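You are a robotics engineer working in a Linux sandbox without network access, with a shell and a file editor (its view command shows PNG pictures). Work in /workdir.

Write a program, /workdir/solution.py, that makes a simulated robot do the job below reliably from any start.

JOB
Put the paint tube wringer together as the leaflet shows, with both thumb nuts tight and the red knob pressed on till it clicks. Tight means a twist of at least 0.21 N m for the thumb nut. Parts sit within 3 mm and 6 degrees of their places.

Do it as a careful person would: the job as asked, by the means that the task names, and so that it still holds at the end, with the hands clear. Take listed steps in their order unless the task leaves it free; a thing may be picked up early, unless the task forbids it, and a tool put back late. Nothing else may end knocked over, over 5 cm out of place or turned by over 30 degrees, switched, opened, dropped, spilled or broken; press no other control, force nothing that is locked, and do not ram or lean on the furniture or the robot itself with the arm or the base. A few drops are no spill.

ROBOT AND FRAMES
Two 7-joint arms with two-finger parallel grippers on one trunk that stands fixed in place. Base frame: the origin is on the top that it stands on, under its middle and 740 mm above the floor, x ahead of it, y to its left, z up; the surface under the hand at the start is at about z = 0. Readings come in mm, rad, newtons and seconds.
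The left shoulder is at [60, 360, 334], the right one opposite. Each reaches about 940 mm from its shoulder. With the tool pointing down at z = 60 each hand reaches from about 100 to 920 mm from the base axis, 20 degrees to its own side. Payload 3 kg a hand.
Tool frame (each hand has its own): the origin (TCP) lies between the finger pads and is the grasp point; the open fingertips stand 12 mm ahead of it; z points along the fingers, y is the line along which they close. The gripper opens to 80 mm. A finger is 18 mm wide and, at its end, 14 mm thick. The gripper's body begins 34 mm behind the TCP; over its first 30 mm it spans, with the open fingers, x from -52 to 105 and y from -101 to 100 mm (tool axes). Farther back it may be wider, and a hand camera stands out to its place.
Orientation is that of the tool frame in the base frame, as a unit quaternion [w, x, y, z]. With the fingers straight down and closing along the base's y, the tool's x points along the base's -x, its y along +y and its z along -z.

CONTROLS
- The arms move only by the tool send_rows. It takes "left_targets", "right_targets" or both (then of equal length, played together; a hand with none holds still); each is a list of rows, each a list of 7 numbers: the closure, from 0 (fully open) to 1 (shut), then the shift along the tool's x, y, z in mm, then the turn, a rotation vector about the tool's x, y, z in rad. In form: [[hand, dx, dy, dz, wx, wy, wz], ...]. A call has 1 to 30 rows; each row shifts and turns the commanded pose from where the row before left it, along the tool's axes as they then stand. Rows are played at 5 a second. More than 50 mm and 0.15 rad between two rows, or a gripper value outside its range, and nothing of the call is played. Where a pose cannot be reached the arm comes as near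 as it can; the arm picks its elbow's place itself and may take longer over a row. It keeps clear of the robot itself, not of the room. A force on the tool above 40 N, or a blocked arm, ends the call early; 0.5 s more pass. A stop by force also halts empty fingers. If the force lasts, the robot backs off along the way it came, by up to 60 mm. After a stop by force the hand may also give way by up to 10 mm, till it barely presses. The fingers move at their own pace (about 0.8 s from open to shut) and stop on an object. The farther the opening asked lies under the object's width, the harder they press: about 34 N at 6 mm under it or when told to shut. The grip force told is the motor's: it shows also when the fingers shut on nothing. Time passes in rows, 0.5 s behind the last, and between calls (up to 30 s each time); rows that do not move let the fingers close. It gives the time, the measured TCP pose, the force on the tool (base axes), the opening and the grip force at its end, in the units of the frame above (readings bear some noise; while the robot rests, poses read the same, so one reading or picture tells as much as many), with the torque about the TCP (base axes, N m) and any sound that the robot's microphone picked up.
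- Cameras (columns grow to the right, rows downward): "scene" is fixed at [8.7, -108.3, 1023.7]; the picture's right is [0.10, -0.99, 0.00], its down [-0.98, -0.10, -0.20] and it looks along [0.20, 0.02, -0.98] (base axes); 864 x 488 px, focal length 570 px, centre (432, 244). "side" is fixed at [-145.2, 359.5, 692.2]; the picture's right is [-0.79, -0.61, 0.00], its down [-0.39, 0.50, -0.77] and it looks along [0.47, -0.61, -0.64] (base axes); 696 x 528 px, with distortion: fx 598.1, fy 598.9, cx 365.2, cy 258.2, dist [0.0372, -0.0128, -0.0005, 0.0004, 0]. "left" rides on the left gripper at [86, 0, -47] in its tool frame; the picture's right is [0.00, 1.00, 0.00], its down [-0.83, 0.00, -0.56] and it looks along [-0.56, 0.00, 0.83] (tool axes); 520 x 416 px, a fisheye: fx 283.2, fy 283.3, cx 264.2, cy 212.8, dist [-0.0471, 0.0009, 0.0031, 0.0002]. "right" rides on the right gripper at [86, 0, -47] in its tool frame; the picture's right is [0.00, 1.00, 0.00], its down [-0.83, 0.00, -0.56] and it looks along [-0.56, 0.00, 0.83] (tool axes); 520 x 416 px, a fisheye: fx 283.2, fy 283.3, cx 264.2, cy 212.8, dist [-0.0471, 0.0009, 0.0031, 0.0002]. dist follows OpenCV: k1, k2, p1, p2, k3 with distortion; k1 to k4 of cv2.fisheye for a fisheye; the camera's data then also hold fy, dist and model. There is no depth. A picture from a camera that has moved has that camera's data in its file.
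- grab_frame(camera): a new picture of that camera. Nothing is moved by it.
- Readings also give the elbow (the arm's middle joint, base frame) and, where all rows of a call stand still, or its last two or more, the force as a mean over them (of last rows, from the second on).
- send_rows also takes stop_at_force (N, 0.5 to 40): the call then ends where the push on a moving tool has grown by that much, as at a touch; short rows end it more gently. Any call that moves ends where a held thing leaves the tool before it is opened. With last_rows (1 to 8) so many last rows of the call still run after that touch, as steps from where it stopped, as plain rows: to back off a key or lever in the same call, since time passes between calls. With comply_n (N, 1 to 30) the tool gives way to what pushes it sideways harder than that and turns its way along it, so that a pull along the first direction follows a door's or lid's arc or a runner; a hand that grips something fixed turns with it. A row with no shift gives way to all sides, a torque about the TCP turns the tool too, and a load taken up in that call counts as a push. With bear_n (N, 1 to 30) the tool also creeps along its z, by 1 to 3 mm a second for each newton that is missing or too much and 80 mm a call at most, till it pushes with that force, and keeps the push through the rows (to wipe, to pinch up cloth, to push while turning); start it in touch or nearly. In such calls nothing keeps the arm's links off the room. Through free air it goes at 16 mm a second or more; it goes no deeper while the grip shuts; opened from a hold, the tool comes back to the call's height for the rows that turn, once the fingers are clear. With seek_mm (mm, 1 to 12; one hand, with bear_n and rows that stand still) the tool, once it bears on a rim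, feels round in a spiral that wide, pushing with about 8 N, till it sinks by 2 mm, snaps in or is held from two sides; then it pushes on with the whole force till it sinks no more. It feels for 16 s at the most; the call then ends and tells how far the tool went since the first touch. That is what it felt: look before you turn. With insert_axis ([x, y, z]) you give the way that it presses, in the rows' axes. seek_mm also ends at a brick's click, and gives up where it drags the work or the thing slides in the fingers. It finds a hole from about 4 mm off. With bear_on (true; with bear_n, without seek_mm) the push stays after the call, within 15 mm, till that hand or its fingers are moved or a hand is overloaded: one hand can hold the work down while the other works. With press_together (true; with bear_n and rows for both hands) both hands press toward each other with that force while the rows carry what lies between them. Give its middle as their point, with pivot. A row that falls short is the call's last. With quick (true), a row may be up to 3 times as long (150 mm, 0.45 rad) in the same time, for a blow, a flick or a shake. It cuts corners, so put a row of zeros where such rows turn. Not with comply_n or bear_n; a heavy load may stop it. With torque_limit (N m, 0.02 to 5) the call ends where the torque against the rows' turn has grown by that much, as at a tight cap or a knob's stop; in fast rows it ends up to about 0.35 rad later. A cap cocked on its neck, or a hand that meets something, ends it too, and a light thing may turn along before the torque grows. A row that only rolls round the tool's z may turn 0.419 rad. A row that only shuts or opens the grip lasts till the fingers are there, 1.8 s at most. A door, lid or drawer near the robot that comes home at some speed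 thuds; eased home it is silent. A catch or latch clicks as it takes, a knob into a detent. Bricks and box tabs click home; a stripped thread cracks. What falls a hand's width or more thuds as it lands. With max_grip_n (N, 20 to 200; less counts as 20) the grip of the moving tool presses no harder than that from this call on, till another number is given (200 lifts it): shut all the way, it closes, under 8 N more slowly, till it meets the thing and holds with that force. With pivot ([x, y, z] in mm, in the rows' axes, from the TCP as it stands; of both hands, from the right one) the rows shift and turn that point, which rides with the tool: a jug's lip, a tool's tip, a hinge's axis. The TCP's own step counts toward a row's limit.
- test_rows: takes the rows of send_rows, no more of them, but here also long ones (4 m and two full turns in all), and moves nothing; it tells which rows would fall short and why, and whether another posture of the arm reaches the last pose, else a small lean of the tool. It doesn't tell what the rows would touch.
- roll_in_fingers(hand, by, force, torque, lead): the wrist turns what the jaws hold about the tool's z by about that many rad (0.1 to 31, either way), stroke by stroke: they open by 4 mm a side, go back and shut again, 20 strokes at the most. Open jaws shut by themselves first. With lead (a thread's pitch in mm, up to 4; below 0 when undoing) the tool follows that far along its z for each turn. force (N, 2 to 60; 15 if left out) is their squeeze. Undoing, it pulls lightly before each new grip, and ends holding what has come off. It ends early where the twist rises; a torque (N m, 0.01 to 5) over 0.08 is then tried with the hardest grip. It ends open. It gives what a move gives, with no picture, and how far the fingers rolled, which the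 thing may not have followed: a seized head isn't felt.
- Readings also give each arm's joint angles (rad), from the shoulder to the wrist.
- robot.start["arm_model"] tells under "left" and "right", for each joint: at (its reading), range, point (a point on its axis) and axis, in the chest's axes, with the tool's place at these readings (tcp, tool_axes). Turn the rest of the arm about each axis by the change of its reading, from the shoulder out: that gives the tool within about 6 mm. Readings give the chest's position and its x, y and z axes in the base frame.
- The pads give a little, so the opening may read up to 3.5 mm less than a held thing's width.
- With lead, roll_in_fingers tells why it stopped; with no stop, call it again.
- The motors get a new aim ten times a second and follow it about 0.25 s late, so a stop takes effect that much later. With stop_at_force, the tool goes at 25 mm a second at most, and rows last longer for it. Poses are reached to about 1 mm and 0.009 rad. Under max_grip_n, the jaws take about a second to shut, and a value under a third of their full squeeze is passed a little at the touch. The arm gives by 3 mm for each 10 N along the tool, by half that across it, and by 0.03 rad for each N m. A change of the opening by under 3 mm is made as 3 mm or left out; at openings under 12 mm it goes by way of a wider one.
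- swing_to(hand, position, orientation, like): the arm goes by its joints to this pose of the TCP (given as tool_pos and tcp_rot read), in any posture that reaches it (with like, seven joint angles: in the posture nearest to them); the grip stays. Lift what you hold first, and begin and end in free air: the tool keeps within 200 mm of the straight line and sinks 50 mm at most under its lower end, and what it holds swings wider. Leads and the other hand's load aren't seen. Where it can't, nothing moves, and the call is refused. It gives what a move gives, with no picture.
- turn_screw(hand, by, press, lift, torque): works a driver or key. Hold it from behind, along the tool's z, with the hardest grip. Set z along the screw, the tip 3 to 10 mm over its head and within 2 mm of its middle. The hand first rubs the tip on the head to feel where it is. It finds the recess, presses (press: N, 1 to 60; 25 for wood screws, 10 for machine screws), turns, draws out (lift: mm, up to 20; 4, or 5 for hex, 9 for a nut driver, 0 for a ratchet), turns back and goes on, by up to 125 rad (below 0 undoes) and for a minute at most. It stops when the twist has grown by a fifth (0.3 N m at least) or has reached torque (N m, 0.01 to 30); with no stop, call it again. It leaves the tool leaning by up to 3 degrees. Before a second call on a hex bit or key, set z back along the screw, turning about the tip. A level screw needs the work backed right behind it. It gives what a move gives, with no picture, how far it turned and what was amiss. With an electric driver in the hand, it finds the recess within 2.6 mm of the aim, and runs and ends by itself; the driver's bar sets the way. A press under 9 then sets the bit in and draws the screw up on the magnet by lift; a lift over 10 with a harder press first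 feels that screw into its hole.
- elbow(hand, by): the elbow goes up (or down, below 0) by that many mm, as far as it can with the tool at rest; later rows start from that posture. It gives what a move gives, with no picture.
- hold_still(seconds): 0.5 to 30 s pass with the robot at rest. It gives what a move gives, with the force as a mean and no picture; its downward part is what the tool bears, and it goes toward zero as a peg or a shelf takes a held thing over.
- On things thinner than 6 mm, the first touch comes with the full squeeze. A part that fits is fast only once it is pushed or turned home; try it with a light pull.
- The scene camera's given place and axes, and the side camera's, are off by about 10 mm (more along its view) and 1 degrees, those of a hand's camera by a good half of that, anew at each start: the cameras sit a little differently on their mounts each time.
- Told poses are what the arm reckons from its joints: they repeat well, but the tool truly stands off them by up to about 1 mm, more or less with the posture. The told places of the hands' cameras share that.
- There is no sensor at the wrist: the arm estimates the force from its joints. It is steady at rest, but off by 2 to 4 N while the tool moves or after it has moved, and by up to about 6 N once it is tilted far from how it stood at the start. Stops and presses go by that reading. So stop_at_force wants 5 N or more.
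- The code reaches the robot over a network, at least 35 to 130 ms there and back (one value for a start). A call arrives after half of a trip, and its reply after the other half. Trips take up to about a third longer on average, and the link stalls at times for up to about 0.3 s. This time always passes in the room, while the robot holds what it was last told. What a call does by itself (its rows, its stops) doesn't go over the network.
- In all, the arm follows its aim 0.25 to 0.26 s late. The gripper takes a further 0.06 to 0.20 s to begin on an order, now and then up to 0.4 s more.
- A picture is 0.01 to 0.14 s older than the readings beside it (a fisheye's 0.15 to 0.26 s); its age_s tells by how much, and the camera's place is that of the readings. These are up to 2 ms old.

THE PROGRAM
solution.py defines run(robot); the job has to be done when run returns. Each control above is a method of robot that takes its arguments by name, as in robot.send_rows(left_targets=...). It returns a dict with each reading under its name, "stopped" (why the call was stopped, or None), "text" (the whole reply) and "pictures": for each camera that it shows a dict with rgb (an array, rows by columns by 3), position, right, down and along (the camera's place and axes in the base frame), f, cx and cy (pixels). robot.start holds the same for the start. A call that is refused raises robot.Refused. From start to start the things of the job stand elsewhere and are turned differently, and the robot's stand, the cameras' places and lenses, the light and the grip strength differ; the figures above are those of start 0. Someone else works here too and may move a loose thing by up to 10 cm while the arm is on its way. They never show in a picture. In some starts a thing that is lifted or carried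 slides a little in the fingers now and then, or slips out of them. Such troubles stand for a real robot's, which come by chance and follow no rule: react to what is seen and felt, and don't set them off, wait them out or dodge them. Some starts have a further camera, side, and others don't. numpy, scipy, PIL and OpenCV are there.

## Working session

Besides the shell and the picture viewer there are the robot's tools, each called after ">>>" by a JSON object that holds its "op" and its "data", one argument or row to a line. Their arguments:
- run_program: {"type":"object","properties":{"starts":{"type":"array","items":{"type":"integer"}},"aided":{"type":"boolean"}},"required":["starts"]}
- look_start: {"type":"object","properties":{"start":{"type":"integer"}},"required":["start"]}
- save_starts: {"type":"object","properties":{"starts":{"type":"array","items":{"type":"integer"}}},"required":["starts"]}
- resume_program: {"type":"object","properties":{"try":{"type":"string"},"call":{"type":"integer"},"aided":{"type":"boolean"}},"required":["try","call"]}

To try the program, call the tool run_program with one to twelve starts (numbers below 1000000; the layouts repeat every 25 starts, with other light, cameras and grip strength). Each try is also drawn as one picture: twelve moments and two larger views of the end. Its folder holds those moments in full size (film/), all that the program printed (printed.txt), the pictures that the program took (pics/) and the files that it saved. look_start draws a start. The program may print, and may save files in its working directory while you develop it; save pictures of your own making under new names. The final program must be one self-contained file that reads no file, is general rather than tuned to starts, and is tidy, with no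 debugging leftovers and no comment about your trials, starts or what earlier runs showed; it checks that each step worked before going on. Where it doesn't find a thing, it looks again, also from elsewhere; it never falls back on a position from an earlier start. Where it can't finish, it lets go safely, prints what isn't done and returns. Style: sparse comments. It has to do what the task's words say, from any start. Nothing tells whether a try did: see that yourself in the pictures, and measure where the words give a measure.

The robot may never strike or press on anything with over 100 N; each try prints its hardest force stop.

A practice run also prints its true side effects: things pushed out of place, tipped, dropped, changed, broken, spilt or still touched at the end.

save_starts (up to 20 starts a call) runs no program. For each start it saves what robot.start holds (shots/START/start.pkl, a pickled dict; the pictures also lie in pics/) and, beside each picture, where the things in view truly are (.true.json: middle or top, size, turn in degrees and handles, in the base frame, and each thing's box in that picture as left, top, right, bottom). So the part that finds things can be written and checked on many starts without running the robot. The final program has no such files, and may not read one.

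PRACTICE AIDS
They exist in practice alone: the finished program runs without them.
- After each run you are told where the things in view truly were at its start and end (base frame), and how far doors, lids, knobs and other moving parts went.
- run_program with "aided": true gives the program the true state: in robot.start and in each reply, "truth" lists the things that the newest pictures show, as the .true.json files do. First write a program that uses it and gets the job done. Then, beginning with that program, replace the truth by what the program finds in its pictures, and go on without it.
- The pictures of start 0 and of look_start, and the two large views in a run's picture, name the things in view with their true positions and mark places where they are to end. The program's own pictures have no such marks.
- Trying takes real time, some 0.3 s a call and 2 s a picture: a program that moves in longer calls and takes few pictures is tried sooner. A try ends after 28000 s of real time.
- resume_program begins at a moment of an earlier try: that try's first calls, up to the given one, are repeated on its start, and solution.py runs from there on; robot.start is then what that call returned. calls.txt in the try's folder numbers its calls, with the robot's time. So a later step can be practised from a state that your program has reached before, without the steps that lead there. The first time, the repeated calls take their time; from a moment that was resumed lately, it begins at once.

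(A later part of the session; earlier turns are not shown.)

```bash
cd /workdir; cat src/c_room.py src/d_arm.py
```

```text
# ---------------------------------------------------------------- clearances

FAR = 60.0


class Boxes:
    """Oriented boxes, each given as (x0, x1, y0, y1, z0, z1)."""

    def __init__(self, *spans, poses=None, halves=None):
        if poses is None:
            spans = np.array(spans, float).reshape(-1, 3, 2)
            poses, halves = pose(spans.mean(2)), np.ptp(spans, axis=2) / 2
        self.poses, self.halves = poses, halves

    def at(self, t, grow=0.0):
        return Boxes(poses=t @ self.poses, halves=self.halves + grow)

    def __add__(self, other):
        return Boxes(poses=np.concatenate([self.poses, other.poses]), halves=np.concatenate([self.halves, other.halves]))


HAND_BODY = Boxes((-22, 22, -101, 101, -50, -34), (-26, 26, -102, 102, -70, -50), (-32, 32, -102, 102, -100, -70),
                  (-40, 40, -98, 98, -155, -100), (-53, -26, -19, 19, -79, -42), (25, 75, -6, 6, -96, -62),
                  (70, 107, -24, 24, -80, -45))


def finger_boxes(opening):
    return Boxes(*[(-x, x, s * (opening / 2 + y0), s * (opening / 2 + y1), z0, z1) for s in (1, -1)
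                   for x, y0, y1, z0, z1 in ((9, 0, 14, -7, 12), (10, 6, 21, -18, -7), (11, 12, 28, -34, -18))])


def ball_gaps(centres, radii, poses, halves):
    """Gaps from balls (n, b) to boxes (n, k) or (k), as an array (n, b, k)."""
    local = (centres[:, None] - poses[..., None, :3, 3]) @ poses[..., :3, :3]
    outside = np.maximum(np.abs(local) - halves[:, None], 0)
    return (np.sqrt((outside ** 2).sum(-1)) - radii).transpose(0, 2, 1)


def box_gaps(tools, moving, fixed):
    """Least gap, by separating axes, between boxes riding on each tool pose and fixed boxes."""
    riding = tools[:, None] @ moving.poses
    near = ball_gaps(riding[..., :3, 3], np.linalg.norm(moving.halves, axis=1), fixed.poses, fixed.halves)
    n, i, j = np.nonzero(near < FAR / 2)
    a, b, ha, hb = riding[n, i], fixed.poses[j], moving.halves[i], fixed.halves[j]
    back = a[:, :3, :3].transpose(0, 2, 1)
    r, t = back @ b[:, :3, :3], rotate(back, b[:, :3, 3] - a[:, :3, 3])
    size = np.abs(r)
    one, two = [1, 2, 0], [2, 0, 1]
    faces = np.maximum(np.abs(t) - ha - rotate(size, hb),
                       np.abs(rotate(r.transpose(0, 2, 1), t)) - hb - rotate(size.transpose(0, 2, 1), ha))
    edges = (np.abs(t[:, two, None] * r[:, one] - t[:, one, None] * r[:, two])
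             - ha[:, one, None] * size[:, two] - ha[:, two, None] * size[:, one]
             - hb[:, None, one] * size[:, :, two] - hb[:, None, two] * size[:, :, one])
    edges = np.where(size < 0.999, edges / np.sqrt(np.maximum(1 - r * r, 1e-6)), -FAR)
    near[n, i, j] = np.maximum(faces.max(1), edges.max((1, 2)))
    return np.minimum(near.min((1, 2)), FAR)


class Space:
    """What one arm, with a given hand shape, has to keep clear of."""

    SELF_GAP = 14.0

    def __init__(self, arm, other, obstacles, hand):
        self.chain, self.obstacles, self.hand = arm.chain, obstacles, hand
        self.other = other.chain.balls(other.chain.links(other.q)), other.chain.ball_radius + self.SELF_GAP
        self.obstacles += HAND_BODY.at(other.tool, 25)

    def hand_gap(self, tools):
        foot = self.chain.ball_link == 0
        centres = np.r_[self.other[0], self.chain.ball_at[foot]]
        radii = np.r_[self.other[1], self.chain.ball_radius[foot] + self.SELF_GAP]
        robot = ball_gaps(centres[None], radii, tools[:, None] @ self.hand.poses, self.hand.halves).min((1, 2))
        return np.minimum(box_gaps(tools, self.hand, self.obstacles), robot)

    def arm_gap(self, q):
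        chain = self.chain
        links = chain.links(q)
        balls, radii = chain.balls(links), chain.ball_radius
        moving = chain.ball_link > 1
        room = ball_gaps(balls[:, moving], radii[moving], self.obstacles.poses, self.obstacles.halves)
        other = np.linalg.norm(balls[:, moving, None] - self.other[0], axis=-1) - radii[moving, None] - self.other[1]
        own = (np.linalg.norm(balls[:, chain.far, None] - balls[:, None, chain.trunk], axis=-1)
               - radii[chain.far, None] - radii[chain.trunk])
        hand = ball_gaps(balls[:, chain.trunk], radii[chain.trunk],
                         (links[:, 7] @ chain.tool)[:, None] @ self.hand.poses, self.hand.halves)
        gaps = [room.min((1, 2)) - 10, other.min((1, 2)), own.min((1, 2)), hand.min((1, 2)) - self.SELF_GAP]
        return np.minimum(np.min(gaps, 0), FAR)

    def gap(self, q):
        return np.minimum(self.arm_gap(q), self.hand_gap(self.chain.forward(q)))

    def ways(self, path):
        """Postures at the start of a straight-lined tool path that can follow it, and their costs."""
        chain = self.chain
        q = chain.postures(path[0])
        q = q[chain.margin(q) > 0.02]
        if len(q):
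            q = q[self.arm_gap(q) > 0]
        if not len(q):
            return q, np.zeros(0)
        poses = sampled(path, 14)
        track = chain.follow(q, poses)
        margin = chain.margin(track).min(1)
        stride = np.abs(np.diff(track, axis=1)).max((1, 2), initial=0)
        good = (margin > 0.02) & (stride < 0.3)
        q, track, margin, stride = q[good], track[good], margin[good], stride[good]
        if not len(q):
            return q, np.zeros(0)
        gap = np.min([self.arm_gap(track[:, i]) for i in {0, len(poses) // 2, len(poses) - 1}], 0)
        elbow = chain.balls(chain.links(q))[:, chain.ball_link == 3, 2].min(1)
        cost = (6 * (1 - np.minimum(margin / 0.2, 1)) ** 2 + 4 * (1 - np.minimum(gap / 30, 1)) ** 2
                + 15 * np.maximum(stride - 0.08, 0) + np.maximum(560 - elbow, 0) / 120)
        return q[gap > 0], cost[gap > 0]

    def route(self, start, goal, random):
        """Joint waypoints from one posture to another, with more room the farther from both ends."""
        chain = self.chain
        ends = np.array([start, goal])
        end_gaps, end_tools = self.gap(ends), chain.forward(ends)[:, :3, 3]

        def free(a, b):
            n = int(np.abs(b - a).max() / 0.035) + 2
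            line = a + np.linspace(0, 1, n)[:, None] * (b - a)
            for q in (line[::6], line):
                tools = chain.forward(q)
                away = np.linalg.norm(tools[:, None, :3, 3] - end_tools, axis=2)
                need = np.minimum((np.minimum(0.7 * end_gaps, end_gaps - 1) + 0.1 * away).min(1), 22)
                if (self.gap(q) < need).any() or (tools[:, 2, 2] > 0).any():
                    return False
            return True

        if free(start, goal):
            return [goal]
        trees = [[[start]], [[goal]]]
        for i in range(700):
            grown, other = trees[i % 2], trees[1 - i % 2]
            aim = start + random.random() * (goal - start) + random.normal(size=7) * random.uniform(0.1, 1.0)
            aim = np.clip(aim, chain.low + 0.03, chain.high - 0.03)
            near = min(grown, key=lambda branch: np.linalg.norm(branch[-1] - aim))
            aim = near[-1] + (aim - near[-1]) * min(1, random.uniform(0.15, 1.0) / np.linalg.norm(aim - near[-1]))
            if not free(near[-1], aim):
                continue
            grown.append(near + [aim])
            meet = min(other, key=lambda branch: np.linalg.norm(branch[-1] - aim))
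            if free(aim, meet[-1]):
                path = grown[-1] + meet[::-1]
                path = path[::-1] if i % 2 else path
                out, at = [], 0
                while at < len(path) - 1:
                    at = next(k for k in range(len(path) - 1, at, -1) if k == at + 1 or free(path[at], path[k]))
                    out.append(path[at])
                return out
        return None


# ---------------------------------------------------------------- arm control

class Arm:
    def __init__(self, robot, side):
        self.robot, self.side = robot, side
        self.chain = Chain(robot.start, side)
        self.lens = np.eye(4)
        self.calibrated = False
        self.closure = 0.0
        self.held = None
        self.read(robot.start)

    def read(self, reply):
        self.reply = reply
        w, x, y, z = reply[self.side + '_tcp_rot']
        self.tool = pose(reply[self.side + '_tool_pos'], Rotation.from_quat([x, y, z, w]).as_matrix())
        self.q = np.array(reply[self.side + '_joint angles'])
        self.width = reply[self.side + '_gripper_width']
        self.force = np.array(reply[self.side + '_wrist_force'])
        return reply['stopped']

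    def rows(self, waypoints, speed):
        rows, at = [], self.tool
        for target in waypoints:
            distance, angle = apart(at, target)
            n = max(1, int(np.ceil(max(distance / (speed / 5), angle / min(8, speed / 10)))))
            for i in range(n):
                step = inverse(between(at, target, i / n)) @ between(at, target, (i + 1) / n)
                rows.append([self.closure, *step[:3, 3].tolist(), *rotvec(step[:3, :3]).tolist()])
            at = target
        return rows

    def play(self, rows, **options):
        for i in range(0, len(rows), 30):
            if self.read(self.robot.send_rows(**{self.side + '_targets': rows[i:i + 30]}, **options)):
                break
        return self.reply['stopped']

    def still(self, count=1):
        return [[self.closure] + [0.0] * 6] * count

    def move(self, *waypoints, speed=100, **options):
        return self.play(self.rows(waypoints, speed) + self.still(), **options)

    def settle_at(self, target, speed=60):
        for _ in range(3):
            if self.move(target, speed=speed):
                raise Failed(f'the {self.side} hand was stopped: {self.reply["stopped"]}')
            distance, angle = apart(self.tool, target)
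            if distance < 0.25 and angle < 0.25:
                break
        if distance > 1.5 or angle > 1.5:
            raise Failed(f'the {self.side} hand cannot reach its pose')

    def can_follow(self, waypoints):
        text = self.robot.test_rows(**{self.side + '_targets': self.rows(waypoints, 100)[:30]})['text']
        return 'would fall short' not in text

    def open_to(self, width, **options):
        self.closure = float(np.clip(1 - width / 80, 0, 1))
        self.play(self.still(), **options)

    def swing(self, q, target=None):
        """Goes straight in joint space, in hops short enough for the arm to make no detour."""
        line = self.q + np.linspace(0, 1, 11)[:, None] * (q - self.q)
        track = self.chain.forward(line)[:, :3, 3]
        bulge = np.linalg.norm(track - np.linspace(track[0], track[-1], 11), axis=1).max()
        if bulge > 100 or track[:, 2].min() < min(track[0, 2], track[-1, 2]) - 25:
            self.swing(line[5])
            return self.swing(q, target)
        target = self.chain.forward(q) if target is None else target
        x, y, z, w = Rotation.from_matrix(target[:3, :3]).as_quat().tolist()
        if self.read(self.robot.swing_to(hand=self.side, position=target[:3, 3].tolist(),
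                                         orientation=[w, x, y, z], like=q.tolist())):
            raise Failed(f'the {self.side} arm was stopped: {self.reply["stopped"]}')

    def look(self):
        self.read(self.robot.hold_still(seconds=0.5))
        return View(self.robot.grab_frame(camera=self.side)['pictures'][self.side], self)
```

```bash
cd /workdir; cat src/e_shapes.py src/f_kinds.py src/h_plan.py
```

```text
# ---------------------------------------------------------------- shapes

class Piece:
    """A convex prism over an outline; a rim is only an edge, such as the mouth of a hole."""

    def __init__(self, outline, low, high, along_y=False, smooth=False, rim=False):
        outline = np.asarray(outline, float)
        n = len(outline)
        side = np.roll(outline, -1, 0) - outline
        out = np.c_[side[:, 1], -side[:, 0], np.zeros(n)] / np.linalg.norm(side, axis=1)[:, None]
        out *= np.sign(((outline - outline.mean(0)) * out[:, :2]).sum())
        low, high = sorted((low, high))
        a, b, up = np.c_[outline, np.full(n, low)], np.c_[outline, np.full(n, high)], np.tile(EZ, (n, 1))
        order = [0, 2, 1] if along_y else [0, 1, 2]
        self.rim = rim
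        self.corners = np.r_[a, b][:, order]
        self.normals, self.levels = np.r_[out, [EZ, -EZ]][:, order], np.r_[(out * a).sum(1), high, -low]
        edges = [np.stack([b, np.roll(b, -1, 0), up if rim else out, up], 1)]
        if not rim:
            edges += [np.stack([a, np.roll(a, -1, 0), out, -up], 1), np.stack([a, b, out, np.roll(out, 1, 0)], 1)]
        self.edges = np.concatenate(edges)[..., order]
        self.smooth = (np.arange(len(self.edges)) >= 2 * n) & smooth


def ring(x, y, radius, n=24):
    angles = np.arange(n) * 2 * np.pi / n
    return np.c_[x + radius * np.cos(angles), y + radius * np.sin(angles)]


def cuboid(x0, x1, y0, y1, z0, z1):
    return Piece([(x0, y0), (x1, y0), (x1, y1), (x0, y1)], z0, z1)


def rod(x, y, radius, low, high, along_y=False):
    return Piece(ring(x, y, radius), low, high, along_y, smooth=True)


def hole(x, y, radius, level, along_y=False):
    return Piece(ring(x, y, radius, 16), level - 1, level, along_y, rim=True)


class Shape:
    """A union of pieces, with points spread along its outer edges."""

    def __init__(self, pieces, step):
        self.solids = [piece for piece in pieces if not piece.rim]
        columns = []
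        for piece in pieces:
            start, end = piece.edges[:, 0], piece.edges[:, 1]
            length = np.linalg.norm(end - start, axis=1)
            counts = np.maximum(1, np.round(length / step)).astype(int)
            edge = np.repeat(np.arange(len(counts)), counts)
            points = start[edge] + (end - start)[edge] * np.concatenate([(np.arange(n) + 0.5) / n for n in counts])[:, None]
            keep = np.ones(len(points), bool)
            for solid in self.solids:
                if solid is not piece and not piece.rim:
                    keep &= (points @ solid.normals.T - solid.levels).max(1) > 0.05
            edge = edge[keep]
            columns.append((points[keep], ((end - start) / length[:, None])[edge], piece.edges[edge, 2:], piece.smooth[edge]))
        self.points, self.tangents, self.faces, self.smooth = (np.concatenate(c) for c in zip(*columns))
        self.corners = np.concatenate([solid.corners for solid in self.solids])
        self.middle = (self.corners.min(0) + self.corners.max(0)) / 2
        self.radius = np.linalg.norm(self.corners - self.middle, axis=1).max()

    def hides(self, points, eye):
        hidden = np.zeros(len(points), bool)
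        rays = eye - points
        for solid in self.solids:
            slope = rays @ solid.normals.T
            with np.errstate(all='ignore'):
                t = (solid.levels - 0.08 - points @ solid.normals.T) / slope
            hidden |= np.where(slope < 0, t, 0).max(1) < np.where(slope > 0, t, 1).min(1)
        return hidden

    def facing(self, eye):
        front = np.einsum('nfi,ni->nf', self.faces, eye - self.points) > 0
        index = np.flatnonzero(np.where(self.smooth, front[:, 0] != front[:, 1], front.any(1)))
        return index[~self.hides(self.points[index], eye)]


# The frame's origin lies on the table under the middle of the rollers; y runs along them.
SIDES = (1, -1)
TOP, STUD_X, STUD_Y, STUD_TOP, PEG_X, PEG_Y, PEG_TOP = 91.0, 17.0, 45.0, 110.0, -43.0, 17.0, 57.3
FRAME_SHAPE = Shape(
    [cuboid(-71.7, 44.7, -74.9, 74.9, 0, 8.4), cuboid(-10.3, 10.3, 49.7, 53.6, 32, 56)]
    + [Piece([(t * 4.6, 8.4), (t * 4.6, TOP - 3), (t * 6.3, TOP), (t * 25.8, TOP), (t * 25.8, 8.4)], s * 40.4, s * 49.7, True)
       for s in SIDES for t in SIDES]
    + [piece for s in SIDES for piece in (
        cuboid(-4.6, 4.6, s * 40.4, s * 49.7, 8.4, 39.7), rod(s * STUD_X, s * STUD_Y, 3.1, TOP, STUD_TOP - 0.4),
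        rod(PEG_X, s * PEG_Y, 7.9, 8.4, 50), rod(PEG_X, s * PEG_Y, 2.2, 50, PEG_TOP))], 2.5)
FRAME_BOXES = Boxes((-72, 45, -75, 75, 0, 11), (-11, 11, 50, 54, 30, 57), *[span for s in SIDES for span in (
    (-26, 26, s * 40, s * 50, 0, TOP), (s * STUD_X - 3, s * STUD_X + 3, s * 42, s * 48, TOP, STUD_TOP + 1),
    (PEG_X - 8, PEG_X + 8, s * 9, s * 25, 0, 50), (PEG_X - 3, PEG_X + 3, s * 14, s * 20, 50, PEG_TOP))])
CRADLE_BOXES = Boxes((-50, 50, -49, 49, -24, -18), (-50, 50, 40, 49, -24, 3), (-50, 50, -49, -40, -24, 3))
CHOCK_BOXES = Boxes((-30, 30, -16, 44, -29, -24), (-30, 30, -16, -12.5, -29, -13), (-30, 30, 0.5, 13, -29, -5))
LEAFLET_BOXES = (Boxes((0, 8, -212, 212, 0, 312)).at(spin(EY, 31)) + Boxes((20, 200, -212, 212, 0, 30), (90, 200, -212, 212, 0, 150)))
MAST_BOXES = Boxes((-48, 48, -48, 48, 0, 40), (-110, 66, -32, 32, 40, 85), (-30, 30, -25, 25, 0, 1200))


# ---------------------------------------------------------------- the parts

def grip(point, yaw, lean, depth):
    """Tool pose with the given point that far ahead of the TCP; at yaw 0 the fingers close along y."""
    return shift(*point) @ spin(EZ, yaw) @ spin(EY, -lean) @ HAND_DOWN @ shift(z=-depth)


def low_grip(x, y, yaw, lean, tip):
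    """A grip whose fingertips end at the given height."""
    angle = np.radians(lean)
    return grip((x, y, tip + 6 * np.cos(angle) + 9 * abs(np.sin(angle))), yaw, lean, 6)


class Kind:
    """grips: (cost, tool pose, width) fit for mounting; loose_grips: only fit for shifting the part.
    pick_turns, seat_turns: (cost, turn) that leave the part as good as unchanged.
    entry: shifts from the seat back out into free air."""

    def __init__(self, name, colour, shape, boxes, grips, loose_grips, pick_turns, seat_turns, entry, rest=0.0):
        self.name, self.colour, self.shape, self.boxes = name, colour, shape, boxes
        self.grips, self.loose_grips = grips, loose_grips
        self.pick_turns, self.seat_turns, self.entry, self.rest = pick_turns, seat_turns, entry, rest


def leans(limit):
    return [(0.4 * (lean / 15) ** 2, lean) for lean in range(-limit, limit + 1, 15)]


HALF_TURNS = [(0, spin(EZ, 0)), (0, spin(EZ, 180))]
ROLLS = [((angle / 20) ** 2, spin(EY, angle)) for angle in (0, 10, -10, 20, -20, 32, -32, 45, -45)]


def roller(name, end, height):
    shape = Shape([rod(0, 0, 11.5, -35, 35, True), rod(0, 0, 3.8, 35, 49.2, True), rod(0, 0, 3.8, -end + 0.3, -35, True)], 2)
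    grips = [(abs(y) / 15 + abs(lean) / 15, grip((0, y, 0), yaw, lean, 5), 24)
             for yaw in (90, -90) for y in (0, 7, -7, 12, -12) for lean in (0, 8, -8, 20, -20)]
    loose = [(abs(y) / 15 + cost, grip((0, y, 0), yaw, lean, 4), 24)
             for yaw in (90, -90) for y in (0, 18, -18) for cost, lean in leans(45)]
    return Kind(name, 'steel', shape, Boxes((-12, 12, -35, 35, -12, 12), (-4, 4, -end, 49.5, -4, 4)),
                grips, loose, ROLLS, ROLLS, [shift(z=114 - height)], rest=12)


LONG_ROLLER = roller('long roller', 68.5, 44)
SHORT_ROLLER = roller('short roller', 49.5, 68)
BLOCK = Kind(
    'brass block', 'brass',
    Shape([cuboid(-9, 9, s * 5.35, s * 8.7, 0, 18) for s in SIDES] + [cuboid(-4.15, 4.15, -5.35, 5.35, 0, 18)], 1),
    Boxes((-9, 9, -8.6, 8.6, 0, 18)),
    [(cost, low_grip(0, 0, 0, lean, 7), 17) for cost, lean in leans(30)],
    [(cost + abs(askew) / 15, low_grip(0, 0, yaw + askew, lean, 3), 18 + abs(askew) / 4)
     for yaw in (0, 90) for askew in (0, 15, -15, 28, -28) for cost, lean in leans(60)],
    HALF_TURNS, HALF_TURNS, [shift(z=46)])
BRIDGE = Kind(
    'bridge plate', 'blue',
    Shape([Piece([(s * 19.5 + 6.6 * np.cos(a), t * 49.6 + 6.6 * np.sin(a))
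                  for k, (s, t) in enumerate(((1, 1), (-1, 1), (-1, -1), (1, -1)))
                  for a in np.pi / 2 * (k + np.arange(4) / 3)], 0, 7.8, smooth=True)]
          + [hole(s * STUD_X, s * STUD_Y, 3.2, 7.8) for s in SIDES], 2),
    Boxes((-26, 26, -56, 56, 0, 8)),
    [(2 * cost + abs(y) / 10, low_grip(0, y, 90, lean, 1.5), 52) for y in (0, 15, -15) for cost, lean in leans(30)],
    [(cost + abs(y) / 10, low_grip(0, y, 90, lean, 1.5), 52) for y in (0, 15, -15, 30, -30) for cost, lean in leans(45)],
    HALF_TURNS, HALF_TURNS, [shift(z=31)])
NUT = Kind(
    'thumb nut', 'black',
    Shape([rod(0, 0, 13.8, 4.5, 15), rod(0, 0, 7, 0, 4.5), hole(0, 0, 3.6, 15)], 1.2),
    Boxes((-14, 14, -14, 14, 0, 15)),
    [(0, low_grip(0, 0, 0, 0, 3), 28)],
    [(cost, low_grip(0, 0, 0, lean, 2), 28) for cost, lean in leans(60)],
    [(0, spin(EZ, a)) for a in range(0, 360, 15)], [(0, spin(EZ, a)) for a in range(0, 360, 15)], [shift(z=24)])
GUIDE = Kind(
    'tube guide', 'steel',
    Shape([cuboid(-26, 26, s * 24.9, s * 28, 0, 16) for s in SIDES] + [cuboid(-26, 26, -24.9, 24.9, 0, 6.2)]
          + [hole(0, s * PEG_Y, 3.1, 6.2) for s in SIDES], 1.6),
    Boxes((-26, 26, -28, 28, 0, 16)),
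    [(abs(lean) / 20 - x / 12, low_grip(x, 0, yaw, lean * s, tip), 56)
     for yaw, s in ((0, 1), (180, -1)) for x in (-5, -10, -15, -19) for lean in (0, 10, 20, 30) for tip in (5,)],
    [(cost + abs(x) / 10, low_grip(x, 0, 0, lean, 3), 56) for x in (0, 15, -15) for cost, lean in leans(45)]
    + [(cost + 1, low_grip(0, 0, 90, lean, 1.5), 52) for cost, lean in leans(45)]
    + [(cost + 3, low_grip(0, y, 0, lean, 7.5), 3) for y in (26.5, -26.5) for cost, lean in leans(45)],
    HALF_TURNS, HALF_TURNS[:1], [shift(z=11), shift(-15, 0, 11), shift(-17, 0, 24)])
KNOB = Kind(
    'red knob', 'red',
    Shape([rod(0, 0, 22.6, -11.8, 0, True), rod(0, 0, 8.9, 0, 14, True), hole(0, 0, 5, 14, True)], 1.6),
    Boxes((-24, 24, -12, 0, -24, 24), (-9, 9, 0, 14, -9, 9)),
    [(abs(lean - 25) / 20, grip((0, -8, 0), yaw, s * lean, 6), 47) for yaw, s in ((90, -1), (-90, 1))
     for lean in (10, 17, 25, 35, 45)],
    [(cost, grip((0, -9, 0), yaw, lean, 7), 47) for yaw in (90, -90) for cost, lean in leans(45)]
    + [(cost + 1, grip((0, -6, 18), yaw, lean, 5), 12) for yaw in (0, 180) for cost, lean in leans(45)],
    ROLLS, ROLLS, [shift(y=-32)], rest=23)

STEPS = [(LONG_ROLLER, shift(z=44)), (SHORT_ROLLER, shift(z=68)),
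         (BLOCK, shift(0, STUD_Y, 72)), (BLOCK, shift(0, -STUD_Y, 72)), (BRIDGE, shift(z=TOP)),
         (NUT, shift(STUD_X, STUD_Y, TOP + 8)), (NUT, shift(-STUD_X, -STUD_Y, TOP + 8)),
         (GUIDE, shift(PEG_X, 0, 50)), (KNOB, shift(0, -66, 44))]


class Part:
    def __init__(self, kind, place):
        self.kind, self.place, self.mounted = kind, place, False


# ---------------------------------------------------------------- planning

LIFT = 70.0
PLAY = 6.0


class Move:
    """A way for one arm to go along a tool path, from its far end (path[0]) inward."""

    def __init__(self, cost, path, postures):
        self.cost, self.path, self.postures = cost, path, postures


class Room:
    def __init__(self, arms):
        self.arms = arms
        self.parts = []
        self.frame = self.leaflet = self.cradle = self.chock = None
        self.right_edge, self.far_edge = -760.0, 740.0

    def obstacles(self, without=None):
        boxes = MAST_BOXES + Boxes((-900, 1200, -1500, 1500, -100, -4), (self.far_edge, 1500, -1500, 1500, 0, 1500),
                                   (-900, 1500, -2000, self.right_edge, 0, 1500), (150, 800, 300, 1000, 0, 40),
                                   (420, 800, 330, 1000, 0, 270))
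        if self.leaflet is None:
            boxes += Boxes((500, 740, -760, 200, 0, 270), (380, 500, -760, 200, 0, 200))
        else:
            boxes += LEAFLET_BOXES.at(self.leaflet, 3)
        if self.frame is None:
            boxes += Boxes((0, 500, -900, 200, 0, 120))
        for place, fixture in ((self.frame, FRAME_BOXES), (self.cradle, CRADLE_BOXES), (self.chock, CHOCK_BOXES)):
            if place is not None:
                boxes += fixture.at(place)
        for part in self.parts:
            if part is not without and all(part is not arm.held for arm in self.arms):
                boxes += part.kind.boxes.at(part.place, 0 if part.mounted else 1)
        return boxes

    def space(self, arm, opening=None, without=None):
        hand = HAND_BODY + finger_boxes(arm.width if opening is None else opening)
        if arm.held and opening is None:
            hand += arm.held.kind.boxes.at(arm.in_hand)
        return Space(arm, next(other for other in self.arms if other is not arm), self.obstacles(without), hand)


def tightness(gap):
    return np.where(gap > 1.0, 5 * (1 - np.minimum(gap / 8, 1)) ** 2, np.inf)


def ranked_paths(space, paths):
    """(cost, path) pairs that the hand can follow, with the cost of tight spots added, cheapest first."""
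    poses = [sampled(path, 18) for _, path in paths]
    gaps = np.split(space.hand_gap(np.concatenate(poses)), np.cumsum([len(p) for p in poses])[:-1])
    costs = [cost + float(tightness(gap.min())) for (cost, _), gap in zip(paths, gaps)]
    return [(costs[i], paths[i][1]) for i in np.argsort(costs) if np.isfinite(costs[i])]


def best_moves(space, ranked, near=None):
    moves = []
    for cost, path in ranked:
        if moves and cost > min(move.cost for move in moves) - 0.5:
            break
        q, extra = space.ways(path)
        if len(q):
            if near is not None:
                extra = extra + 0.35 * np.linalg.norm(q - near, axis=1)
            moves.append(Move(cost + extra.min(), path, q[np.argsort(extra)]))
    return sorted(moves, key=lambda move: move.cost)


def pick_paths(place, kind, hold):
    return [(cost, [shift(z=LIFT) @ place @ twist @ hold, place @ twist @ hold]) for cost, twist in kind.pick_turns]


def seat_paths(seat, kind, hold):
    return [(cost, [seat @ out @ twist @ hold for out in kind.entry[::-1] + [np.eye(4)]]) for cost, twist in kind.seat_turns]


def plan_direct(room, arm, part, seat):
    """Grips that serve both to take the part and to mount it: (cost, hold, width, move)."""
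    kind, options, plans = part.kind, [], []
    spaces = {width: (room.space(arm, width + 2 * PLAY, part), room.space(arm, width + PLAY, part))
              for width in {width for _, _, width in kind.grips}}
    for cost, hold, width in kind.grips:
        picks = ranked_paths(spaces[width][0], pick_paths(part.place, kind, hold))
        seats = picks and ranked_paths(spaces[width][1], seat_paths(seat, kind, hold))
        if seats:
            options.append((cost + picks[0][0] + seats[0][0], cost, hold, width, picks, seats))
    for bound, cost, hold, width, picks, seats in sorted(options, key=lambda option: option[0]):
        if plans and bound > min(plan[0] for plan in plans) - 1:
            break
        picks = best_moves(spaces[width][0], picks)
        seats = picks and best_moves(spaces[width][1], seats)
        if seats:
            plans.append((cost + picks[0].cost + seats[0].cost, hold, width, picks[0], seats[0]))
    return sorted(plans, key=lambda plan: plan[0])


def plan_fetch(room, arm, part):
    plans = []
    for width in {width for _, _, width in part.kind.loose_grips}:
        space = room.space(arm, width + 2 * PLAY, part)
        paths = [(cost + extra, path) for cost, hold, w in part.kind.loose_grips if w == width
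                 for extra, path in pick_paths(part.place, part.kind, hold)]
        plans += [(move.cost, width, move) for move in best_moves(space, ranked_paths(space, paths))]
    return sorted(plans, key=lambda plan: plan[0])
```

```bash
cd /workdir; cat dev/lay.py dev/p1.py dev/cam.py dev/x0.py
```

```text
import json,glob,pickle,types
from sol import *
np.set_printoptions(precision=2,suppress=True,linewidth=200)
FR={0:(300,-150),1:(305,-355),2:(294,-246),3:(274,-264),4:(295,-343),5:(296.4,-249.5),6:(302,-372),7:(300,-176),8:(293,-245),9:(296,-360),10:(304,-240),11:(282,-406),12:(293,-351),13:(286,-266),14:(296,-246),15:(300,-359),16:(300,-349),17:(305,-360),18:(300,-230),19:(286,-330),20:(273,-247),21:(247,-405),22:(269,-145),23:(308,-354),24:(290,-384)}
KN={'long axle roller':LONG_ROLLER,'short axle roller':SHORT_ROLLER,'brass pressure block':BLOCK,'bridge plate':BRIDGE,'thumb nut':NUT,'tube guide':GUIDE,'red hand knob':KNOB}
def from_truth(t):
    k=KN[t['name']]; x,y,z=t['centre']
    if 'roller' in k.name: return k,shift(x,y,z)@spin(EZ,t['yaw'])@shift(y=9.5 if k is LONG_ROLLER else 0)
    if k is KNOB: return k,shift(x,y,z)@spin(EZ,t['yaw']-90)@shift(y=-1)
    return k,shift(x,y,z-t['size'][2]/2)@spin(EZ,t['yaw']-90)
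def things(s):
    th={}
    for f in glob.glob(f'/workdir/shots/{s%25}/pics/*.true.json'):
        for t in json.load(open(f))['things']: th[(t['name'],tuple(t['centre']))]=t
    return list(th.values())
def layout(s):
    d=pickle.load(open(f'/workdir/shots/{s}/start.pkl','rb')); rb=types.SimpleNamespace(start=d)
    arms=[Arm(rb,'right'),Arm(rb,'left')]; room=Room(arms)
    room.frame=shift(FR[s][0]+13.5,FR[s][1]); room.right_edge=-780 if s in(0,7,22) else -880 if FR[s][1]>-300 else -980
    room.leaflet=shift(480,-330)
    for t in things(s):
        if t['name'] in KN:
            k,p=from_truth(t); room.parts.append(Part(k,p))
            if k is KNOB: room.chock=p
            if k is SHORT_ROLLER: room.cradle=p@shift(28)
        elif t['name']=='wringer leaflet': room.leaflet=shift(*t['centre'][:2])@spin(EZ,t['yaw']+90)@shift(-96)
    return room
def park(arm):
    T=shift(400,250,400)@HAND_DOWN if arm.side=='left' else shift(330,-600,330)@spin(EZ,-40)@HAND_DOWN
    q=arm.chain.postures(T); arm.q=q[np.argmin(np.abs(q[:,2])+np.abs(q[:,4]))]; arm.tool=T
from lay import *
import sys,time
for s in map(int,sys.argv[1:]):
    room=layout(s); R,L=room.arms; park(L); park(R); out=[]; t0=time.time()
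    for kind,seat in STEPS:
        part=next(p for p in room.parts if p.kind is kind and not p.mounted); seat=room.frame@seat
        pl=plan_direct(room,R,part,seat)
        if pl: txt='%.0f%s'%(pl[0][0],('f' if pl[0][3].postures[0][5]<0 else '')+('F' if pl[0][4].postures[0][5]<0 else ''))
        else: txt='-'
        if not pl or pl[0][0]>9:
            l=plan_direct(room,L,part,seat); txt+=' L%.0f'%l[0][0] if l else ''
            for a in (R,L):
                f=plan_fetch(room,a,part); txt+=' %s~%.0f'%(a.side[0],f[0][0]) if f else ''
            keep=part.place; part.place=shift(300,-640,kind.rest); pl=plan_direct(room,R,part,seat); txt+=' S%.0f'%pl[0][0] if pl else ' S-'
        out.append(kind.name.split()[-1][:3]+':'+txt)
        part.place=seat; part.mounted=True
    print(s,' | '.join(out),'%.0fs'%(time.time()-t0),flush=True)
import numpy as np, cv2, pickle
def project(c,P):
    P=np.asarray(P,float)-c['position']
    x=P@c['right'];y=P@c['down'];z=P@c['along']
    if c.get('model')=='fisheye':
        r=np.hypot(x,y); t=np.arctan2(r,z); k=c['dist']; t2=t*t
        d=t*(1+t2*(k[0]+t2*(k[1]+t2*(k[2]+t2*k[3]))))/np.maximum(r,1e-9)
        return np.stack([c['f']*x*d+c['cx'],c['fy']*y*d+c['cy']],-1)
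    return np.stack([c['f']*x/z+c['cx'],c['f']*y/z+c['cy']],-1)
def plane(c,o,ex,ey,w,h,s):
    X,Y=np.meshgrid((np.arange(int(w*s))+.5)/s-w/2,(np.arange(int(h*s))+.5)/s-h/2)
    uv=project(c,np.asarray(o,float)+X[...,None]*np.asarray(ex)+Y[...,None]*np.asarray(ey)).astype(np.float32)
    return cv2.remap(c['rgb'],uv[...,0],uv[...,1],cv2.INTER_CUBIC)
def save(n,im): cv2.imwrite('/workdir/out/'+n+'.png',im[...,::-1] if im.ndim==3 else im)
def grid(ims,nc):
    h=max(i.shape[0] for i in ims); w=max(i.shape[1] for i in ims)
    W=np.zeros((h*((len(ims)+nc-1)//nc),w*nc,3),np.uint8)
    for k,i in enumerate(ims):
        if i.ndim==2: i=np.dstack([i]*3)
        W[k//nc*h:k//nc*h+i.shape[0],k%nc*w:k%nc*w+i.shape[1]]=i
    return W
def virt(c,w,h,f,up=True,t=None):
    a=np.array(c['along']); r=np.array(c['right']); d=np.array(c['down'])
    if t is not None:
        a=np.asarray(t,float)-c['position']; a/=np.linalg.norm(a); r=r-a*(r@a); r/=np.linalg.norm(r); d=np.cross(a,r)
    sg=-1 if up else 1
    return plane(c,c['position']+a*100,sg*r,sg*d,w*100/f,h*100/f,f/100)
import numpy as np, cv2, pickle, os, time
from scipy.spatial.transform import Rotation as Rot
np.set_printoptions(precision=2, suppress=True, linewidth=200)
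CAM_P=np.array([86.,0,-47]); CAM_R=np.array([[0,1,0],[-0.8266,0,-0.5628],[-0.5628,0,0.8266]]).T
def quat(q): return Rot.from_quat([q[1],q[2],q[3],q[0]]).as_matrix()
def down(yaw=0.,pitch=0.,roll=0.):
    return (Rot.from_euler('z',yaw,degrees=True)*Rot.from_euler('y',-pitch,degrees=True)*Rot.from_euler('x',roll,degrees=True)).as_matrix()@np.diag([-1.,1,-1])
class Arm:
    def __init__(s,robot,side):
        s.r=robot; s.side=side; s.last=robot.start; s.g=0.; s.sync()
    def sync(s):
        s.p=np.array(s.last[s.side+'_tool_pos'],float); s.R=quat(s.last[s.side+'_tcp_rot'])
    def rows(s,p,R,step=40,turn=0.14,p0=None,R0=None):
        p0=s.p if p0 is None else p0; R0=s.R if R0 is None else R0
        w=Rot.from_matrix(R0.T@R).as_rotvec(); d=np.asarray(p,float)-p0
        n=max(1,int(np.ceil(max(np.linalg.norm(d)/step,np.linalg.norm(w)/turn))))
        out=[];Rk=R0
        for k in range(n):
            out.append([s.g,*(Rk.T@d/n),*(w/n)]); Rk=Rk@Rot.from_rotvec(w/n).as_matrix()
        return [[float(v) for v in r] for r in out]
    def move(s,p,R=None,step=40,turn=0.14,**kw):
        R=s.R if R is None else R
        rows=s.rows(p,R,step,turn)
        for i in range(0,len(rows),30):
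            s.last=s.r.send_rows(**{s.side+'_targets':rows[i:i+30]},**kw)
            if s.last['stopped']: print('STOP',s.last['stopped']); break
        s.sync()
        e=np.linalg.norm(s.p-p)
        if e>2: print('short',s.side,np.array(p),s.p,np.array(s.last[s.side+'_joint angles']))
        return s.last
    def grip(s,g,**kw):
        s.g=g; s.last=s.r.send_rows(**{s.side+'_targets':[[g,0,0,0,0,0,0]]},**kw); return s.last
    def aim(s,t,dist,yaw,pitch):
        R=down(yaw,pitch-34.25); c=np.array(t,float)-dist*(R@CAM_R[:,2]); return c-R@CAM_P,R
    def snap(s,name=None):
        s.r.hold_still(seconds=0.5)
        o=s.r.grab_frame(camera=s.side); pic=o['pictures'][s.side]
        if name: pickle.dump((pic,{k:v for k,v in o.items() if k!='pictures'}),open(name+'.pkl','wb'))
        return pic
```

```bash
cd /workdir; cat dev/fit0.py; ls runs runs/*; ls shots/0 shots/0/pics
```

```text
import numpy as np, cv2, pickle
from scipy.spatial.transform import Rotation as Rot
from cam import project, save, grid
from x0 import quat, CAM_R
np.set_printoptions(precision=2,suppress=True,linewidth=200)
AX={'z':np.eye(3),'y':np.array([[0,1,0],[0,0,1],[1,0,0.]]),'x':np.array([[0,0,1],[1,0,0],[0,1,0.]])}
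def prism(poly,lo,hi,axis='z',smooth=False,hole=False,scale=1.):
    """returns planes, edges (A,B,n1,n2,smooth)"""
    poly=np.asarray(poly,float); n=len(poly); M=AX[axis]
    e=np.roll(poly,-1,0)-poly
    if (poly[:,0]*e[:,1]-poly[:,1]*e[:,0]).sum()<0: poly=poly[::-1]; e=np.roll(poly,-1,0)-poly
    N=np.c_[e[:,1],-e[:,0],np.zeros(n)]; N/=np.linalg.norm(N,axis=1)[:,None]
    a=np.c_[poly,np.full(n,lo)]; b=np.c_[poly,np.full(n,hi)]; Z=np.tile([0,0,1.],(n,1))
    A=np.r_[a,b,a]; B=np.r_[np.roll(a,-1,0),np.roll(b,-1,0),b]; n1=np.r_[N,N,N]; n2=np.r_[-Z,Z,np.roll(N,1,0)]
    sm=np.r_[np.zeros(2*n,bool),np.full(n,smooth)]
    PN=np.r_[N,[[0,0,1],[0,0,-1]]]; D=np.r_[(N*a).sum(1),hi,-lo]
    if hole:
        return None,(A[n:2*n]@M.T,B[n:2*n]@M.T,Z@M.T,Z@M.T,sm[:n])
    return (PN@M.T,D),(A@M.T,B@M.T,n1@M.T,n2@M.T,sm)
def rect(x0,x1,y0,y1): return [(x0,y0),(x1,y0),(x1,y1),(x0,y1)]
def circ(x,y,r,n=24):
    a=np.arange(n)*2*np.pi/n; return np.c_[x+r*np.cos(a),y+r*np.sin(a)]
def box(x0,x1,y0,y1,z0,z1): return prism(rect(min(x0,x1),max(x0,x1),min(y0,y1),max(y0,y1)),z0,z1)
def cyl(x,y,r,lo,hi,axis='z',n=24): return prism(circ(x,y,r,n),lo,hi,axis,True)
def cat(parts): return [np.concatenate([p[1][i] for p in parts]) for i in range(5)]
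def samples(parts,step):
    A,B,n1,n2,sm=cat(parts); L=np.linalg.norm(B-A,axis=1); k=np.maximum(1,np.round(L/step)).astype(int)
    idx=np.repeat(np.arange(len(A)),k); fr=np.concatenate([(np.arange(j)+.5)/j for j in k])
    own=np.concatenate([np.full(len(p[1][0]),i) for i,p in enumerate(parts)])[idx]
    P=A[idx]+(B-A)[idx]*fr[:,None]; keep=np.ones(len(P),bool)
    for i,p in enumerate(parts):
        if p[0] is not None:
            ish=np.array([q[0] is None for q in parts])[own]
            keep&=(own==i)|ish|((P@p[0][0].T-p[0][1]).max(1)>0.05)
    return idx[keep],fr[keep]
def visible(parts,P,n1,n2,sm,C):
    d=C-P; a=(d*n1).sum(1)>0; b=(d*n2).sum(1)>0; ok=np.where(sm,a!=b,a|b)
    d=d/np.linalg.norm(d,axis=1)[:,None]
    for p in parts:
        if p[0] is None: continue
        N,D=p[0]; num=D-0.08-P@N.T; den=d@N.T
        with np.errstate(all='ignore'): t=num/den
        ent=np.where(den<0,t,0).max(1); ex=np.where(den>0,t,1e9).min(1)
        ok&=~(ent<ex)
    return ok
def feat(rgb):
    return cv2.GaussianBlur(np.sqrt(rgb.astype(np.float32)+6)*16,(0,0),0.6)
def search(F,uv,nrm,L,sig,ta=2):
    s=np.arange(-L-1,L+1.01,0.5); tan=nrm[:,::-1]*[1,-1]; prof=0
    for o in np.linspace(-ta,ta,3):
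        g=(uv[:,None]+nrm[:,None]*s[None,:,None]+tan[:,None]*o).astype(np.float32)
        prof=prof+cv2.remap(F,g[...,0],g[...,1],cv2.INTER_LINEAR)/3
    m=np.linalg.norm(prof[:,2:]-prof[:,:-2],axis=2); s=s[1:-1]
    pk=(m[:,1:-1]>=m[:,2:])&(m[:,1:-1]>m[:,:-2])
    k=np.argmax(pk*np.minimum(m[:,1:-1],20)*np.exp(-0.5*(s[1:-1]/sig)**2),1)+1; i=np.arange(len(k))
    a,b,c=m[i,k-1],m[i,k],m[i,k+1]
    return s[k]+0.5*np.clip(0.5*(a-c)/np.minimum(a-2*b+c,-1e-6),-1,1),b*pk[i,k-1]
def corrected(view,cal):
    c,r=view[0],view[1]; side=view[2] if len(view)>2 else 'right'
    R=np.stack([c['right'],c['down'],c['along']],1)@CAM_R.T; D=R@Rot.from_rotvec(cal[3:]/100).as_matrix()@np.linalg.inv(R)
    return dict(c,position=c['position']+R@cal[:3],right=D@c['right'],down=D@c['down'],along=D@c['along'])
def pose(x): return np.asarray(x[:3]),Rot.from_rotvec(np.asarray(x[3:6])/100).as_matrix()
def fit(build,par,free,x,xfree,cal,calfree,views,step=2.,sched=(10,8,6,4,3,2,2,1.5,1.5),ta=2,R0=np.eye(3),quiet=False):
    par=dict(par); x=np.array(x,float); cal=np.array(cal,float); Fs=[feat(v[0]['rgb']) for v in views]
    for L in sched:
        parts=build(par); idx,fr=samples(parts,step)
        def pts(par,x):
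            A,B=cat(build(par))[:2]; p,R=pose(x); return (A[idx]+(B-A)[idx]*fr[:,None])@(R@R0).T+p
        A,B,n1,n2,sm=cat(parts); Pl=A[idx]+(B-A)[idx]*fr[:,None]; T=(B-A)[idx]; T/=np.linalg.norm(T,axis=1)[:,None]
        p,R=pose(x); R=R@R0; P=pts(par,x); var=[]
        fr_=free if L<=4 else []
        for k in fr_: var.append((pts(dict(par,**{k:par[k]+0.05}),x),cal))
        for k in xfree: var.append((pts(par,x+np.eye(6)[k]*0.05),cal))
        for k in calfree: var.append((P,cal+np.eye(6)[k]*0.05))
        J=[];r=[];w=[];dbg=[]
        for v,F in zip(views,Fs):
            c=corrected(v,cal); ok=visible(parts,Pl,n1[idx],n2[idx],sm[idx],(c['position']-p)@R)
            uv=project(c,P); ok&=(uv[:,0]>5)&(uv[:,0]<515)&(uv[:,1]>5)&(uv[:,1]<295)
            uv=uv[ok]; t=project(c,P[ok]+T[ok]@R.T*0.1)-uv; nr=t[:,::-1]*[1,-1]; nr/=np.linalg.norm(nr,axis=1)[:,None]
            d,m=search(F,uv,nr,L,L*0.6,ta)
            J.append(np.stack([((project(corrected(v,cc),Q[ok])-uv)*nr).sum(1)/0.05 for Q,cc in var],1)); r.append(d); w.append(np.clip((m-2)/6,0,1)); dbg.append((uv,uv+nr*d[:,None],w[-1]))
        J=np.concatenate(J); r=np.concatenate(r); w0=np.concatenate(w); dx=np.zeros(J.shape[1])
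        for it in range(8):
            e=r-J@dx; w=w0/(1+(e/max(0.4,L/5))**2); H=J.T@(J*w[:,None])+np.eye(len(dx))*0.5; dx=np.linalg.solve(H,J.T@(w*r))
        for k,dv in zip(fr_,dx): par[k]+=dv
        x[list(xfree)]+=dx[len(fr_):len(fr_)+len(xfree)]; cal[list(calfree)]+=dx[len(fr_)+len(xfree):]
    if not quiet:
        print('med',np.median(np.abs(e[w0>.5])).round(2),len(e),'x',x,'cal',cal); print({k:round(float(v),2) for k,v in par.items()})
    return par,x,cal,dbg
def show(view,dbg,k=3,size=None,gam=0.6):
    im=(255*(view[0]['rgb']/255.)**gam).astype(np.uint8); uv,m,w=dbg
    lo=np.maximum(uv.min(0)-8,0).astype(int); hi=(uv.max(0)+8).astype(int)
    if size: k=min(size/(hi-lo))
    im=cv2.resize(im[lo[1]:hi[1],lo[0]:hi[0]],None,fx=k,fy=k,interpolation=cv2.INTER_CUBIC)
    for a in uv: cv2.circle(im,tuple(np.round(((a-lo+.5)*k-.5)*16).astype(int)),12,(255,0,255),-1,cv2.LINE_AA,4)
    return im
runs:
003_start0
004_start5
005_start5

runs/003_start0:
calls.txt
film
film.png
leaf0.pkl
leaf1.pkl
leaf2.pkl
leaf3.pkl
leaf4.pkl
leaf5.pkl
leaf6.pkl
leaf7.pkl
leaf8.pkl
leaf9.pkl
pics
printed.txt
solution.py

runs/004_start5:
block0.pkl
block1.pkl
block2.pkl
block3.pkl
block4.pkl
bridge0.pkl
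bridge1.pkl
bridge2.pkl
calls.txt
film
film.png
frame0.pkl
frame1.pkl
frame10.pkl
frame11.pkl
frame2.pkl
frame3.pkl
frame4.pkl
frame5.pkl
frame6.pkl
frame7.pkl
frame8.pkl
frame9.pkl
guide0.pkl
guide1.pkl
guide2.pkl
guide3.pkl
knob0.pkl
knob1.pkl
knob2.pkl
knob3.pkl
knob4.pkl
knob5.pkl
knob6.pkl
knob7.pkl
nut0.pkl
nut1.pkl
nut2.pkl
pics
printed.txt
roll0.pkl
roll1.pkl
roll2.pkl
roll3.pkl
roll4.pkl
roll5.pkl
roll6.pkl
solution.py

runs/005_start5:
base0.pkl
base1.pkl
block0.pkl
block1.pkl
block2.pkl
block3.pkl
block4.pkl
bridge-260_150.pkl
bridge-398_140.pkl
bridge-398_80.pkl
bridge-450_150.pkl
bridge-500_150.pkl
calls.txt
film
film.png
grip0.pkl
grip1.pkl
grip2.pkl
grip3.pkl
grip4.pkl
grip5.pkl
gripR0.pkl
gripR1.pkl
gripR2.pkl
gripR3.pkl
gripR4.pkl
gripR5.pkl
guide0.pkl
guide1.pkl
guide2.pkl
guide3.pkl
mast0.pkl
mast1.pkl
nut0.pkl
nut1.pkl
nut2.pkl
pics
printed.txt
self1.pkl
self2.pkl
solution.py
shots/0:
pics
start.pkl

shots/0/pics:
000_left.json
000_left.png
000_left.true.json
000_right.json
000_right.png
000_right.true.json
000_scene.json
000_scene.png
000_scene.true.json
000_side.json
000_side.png
000_side.true.json
```

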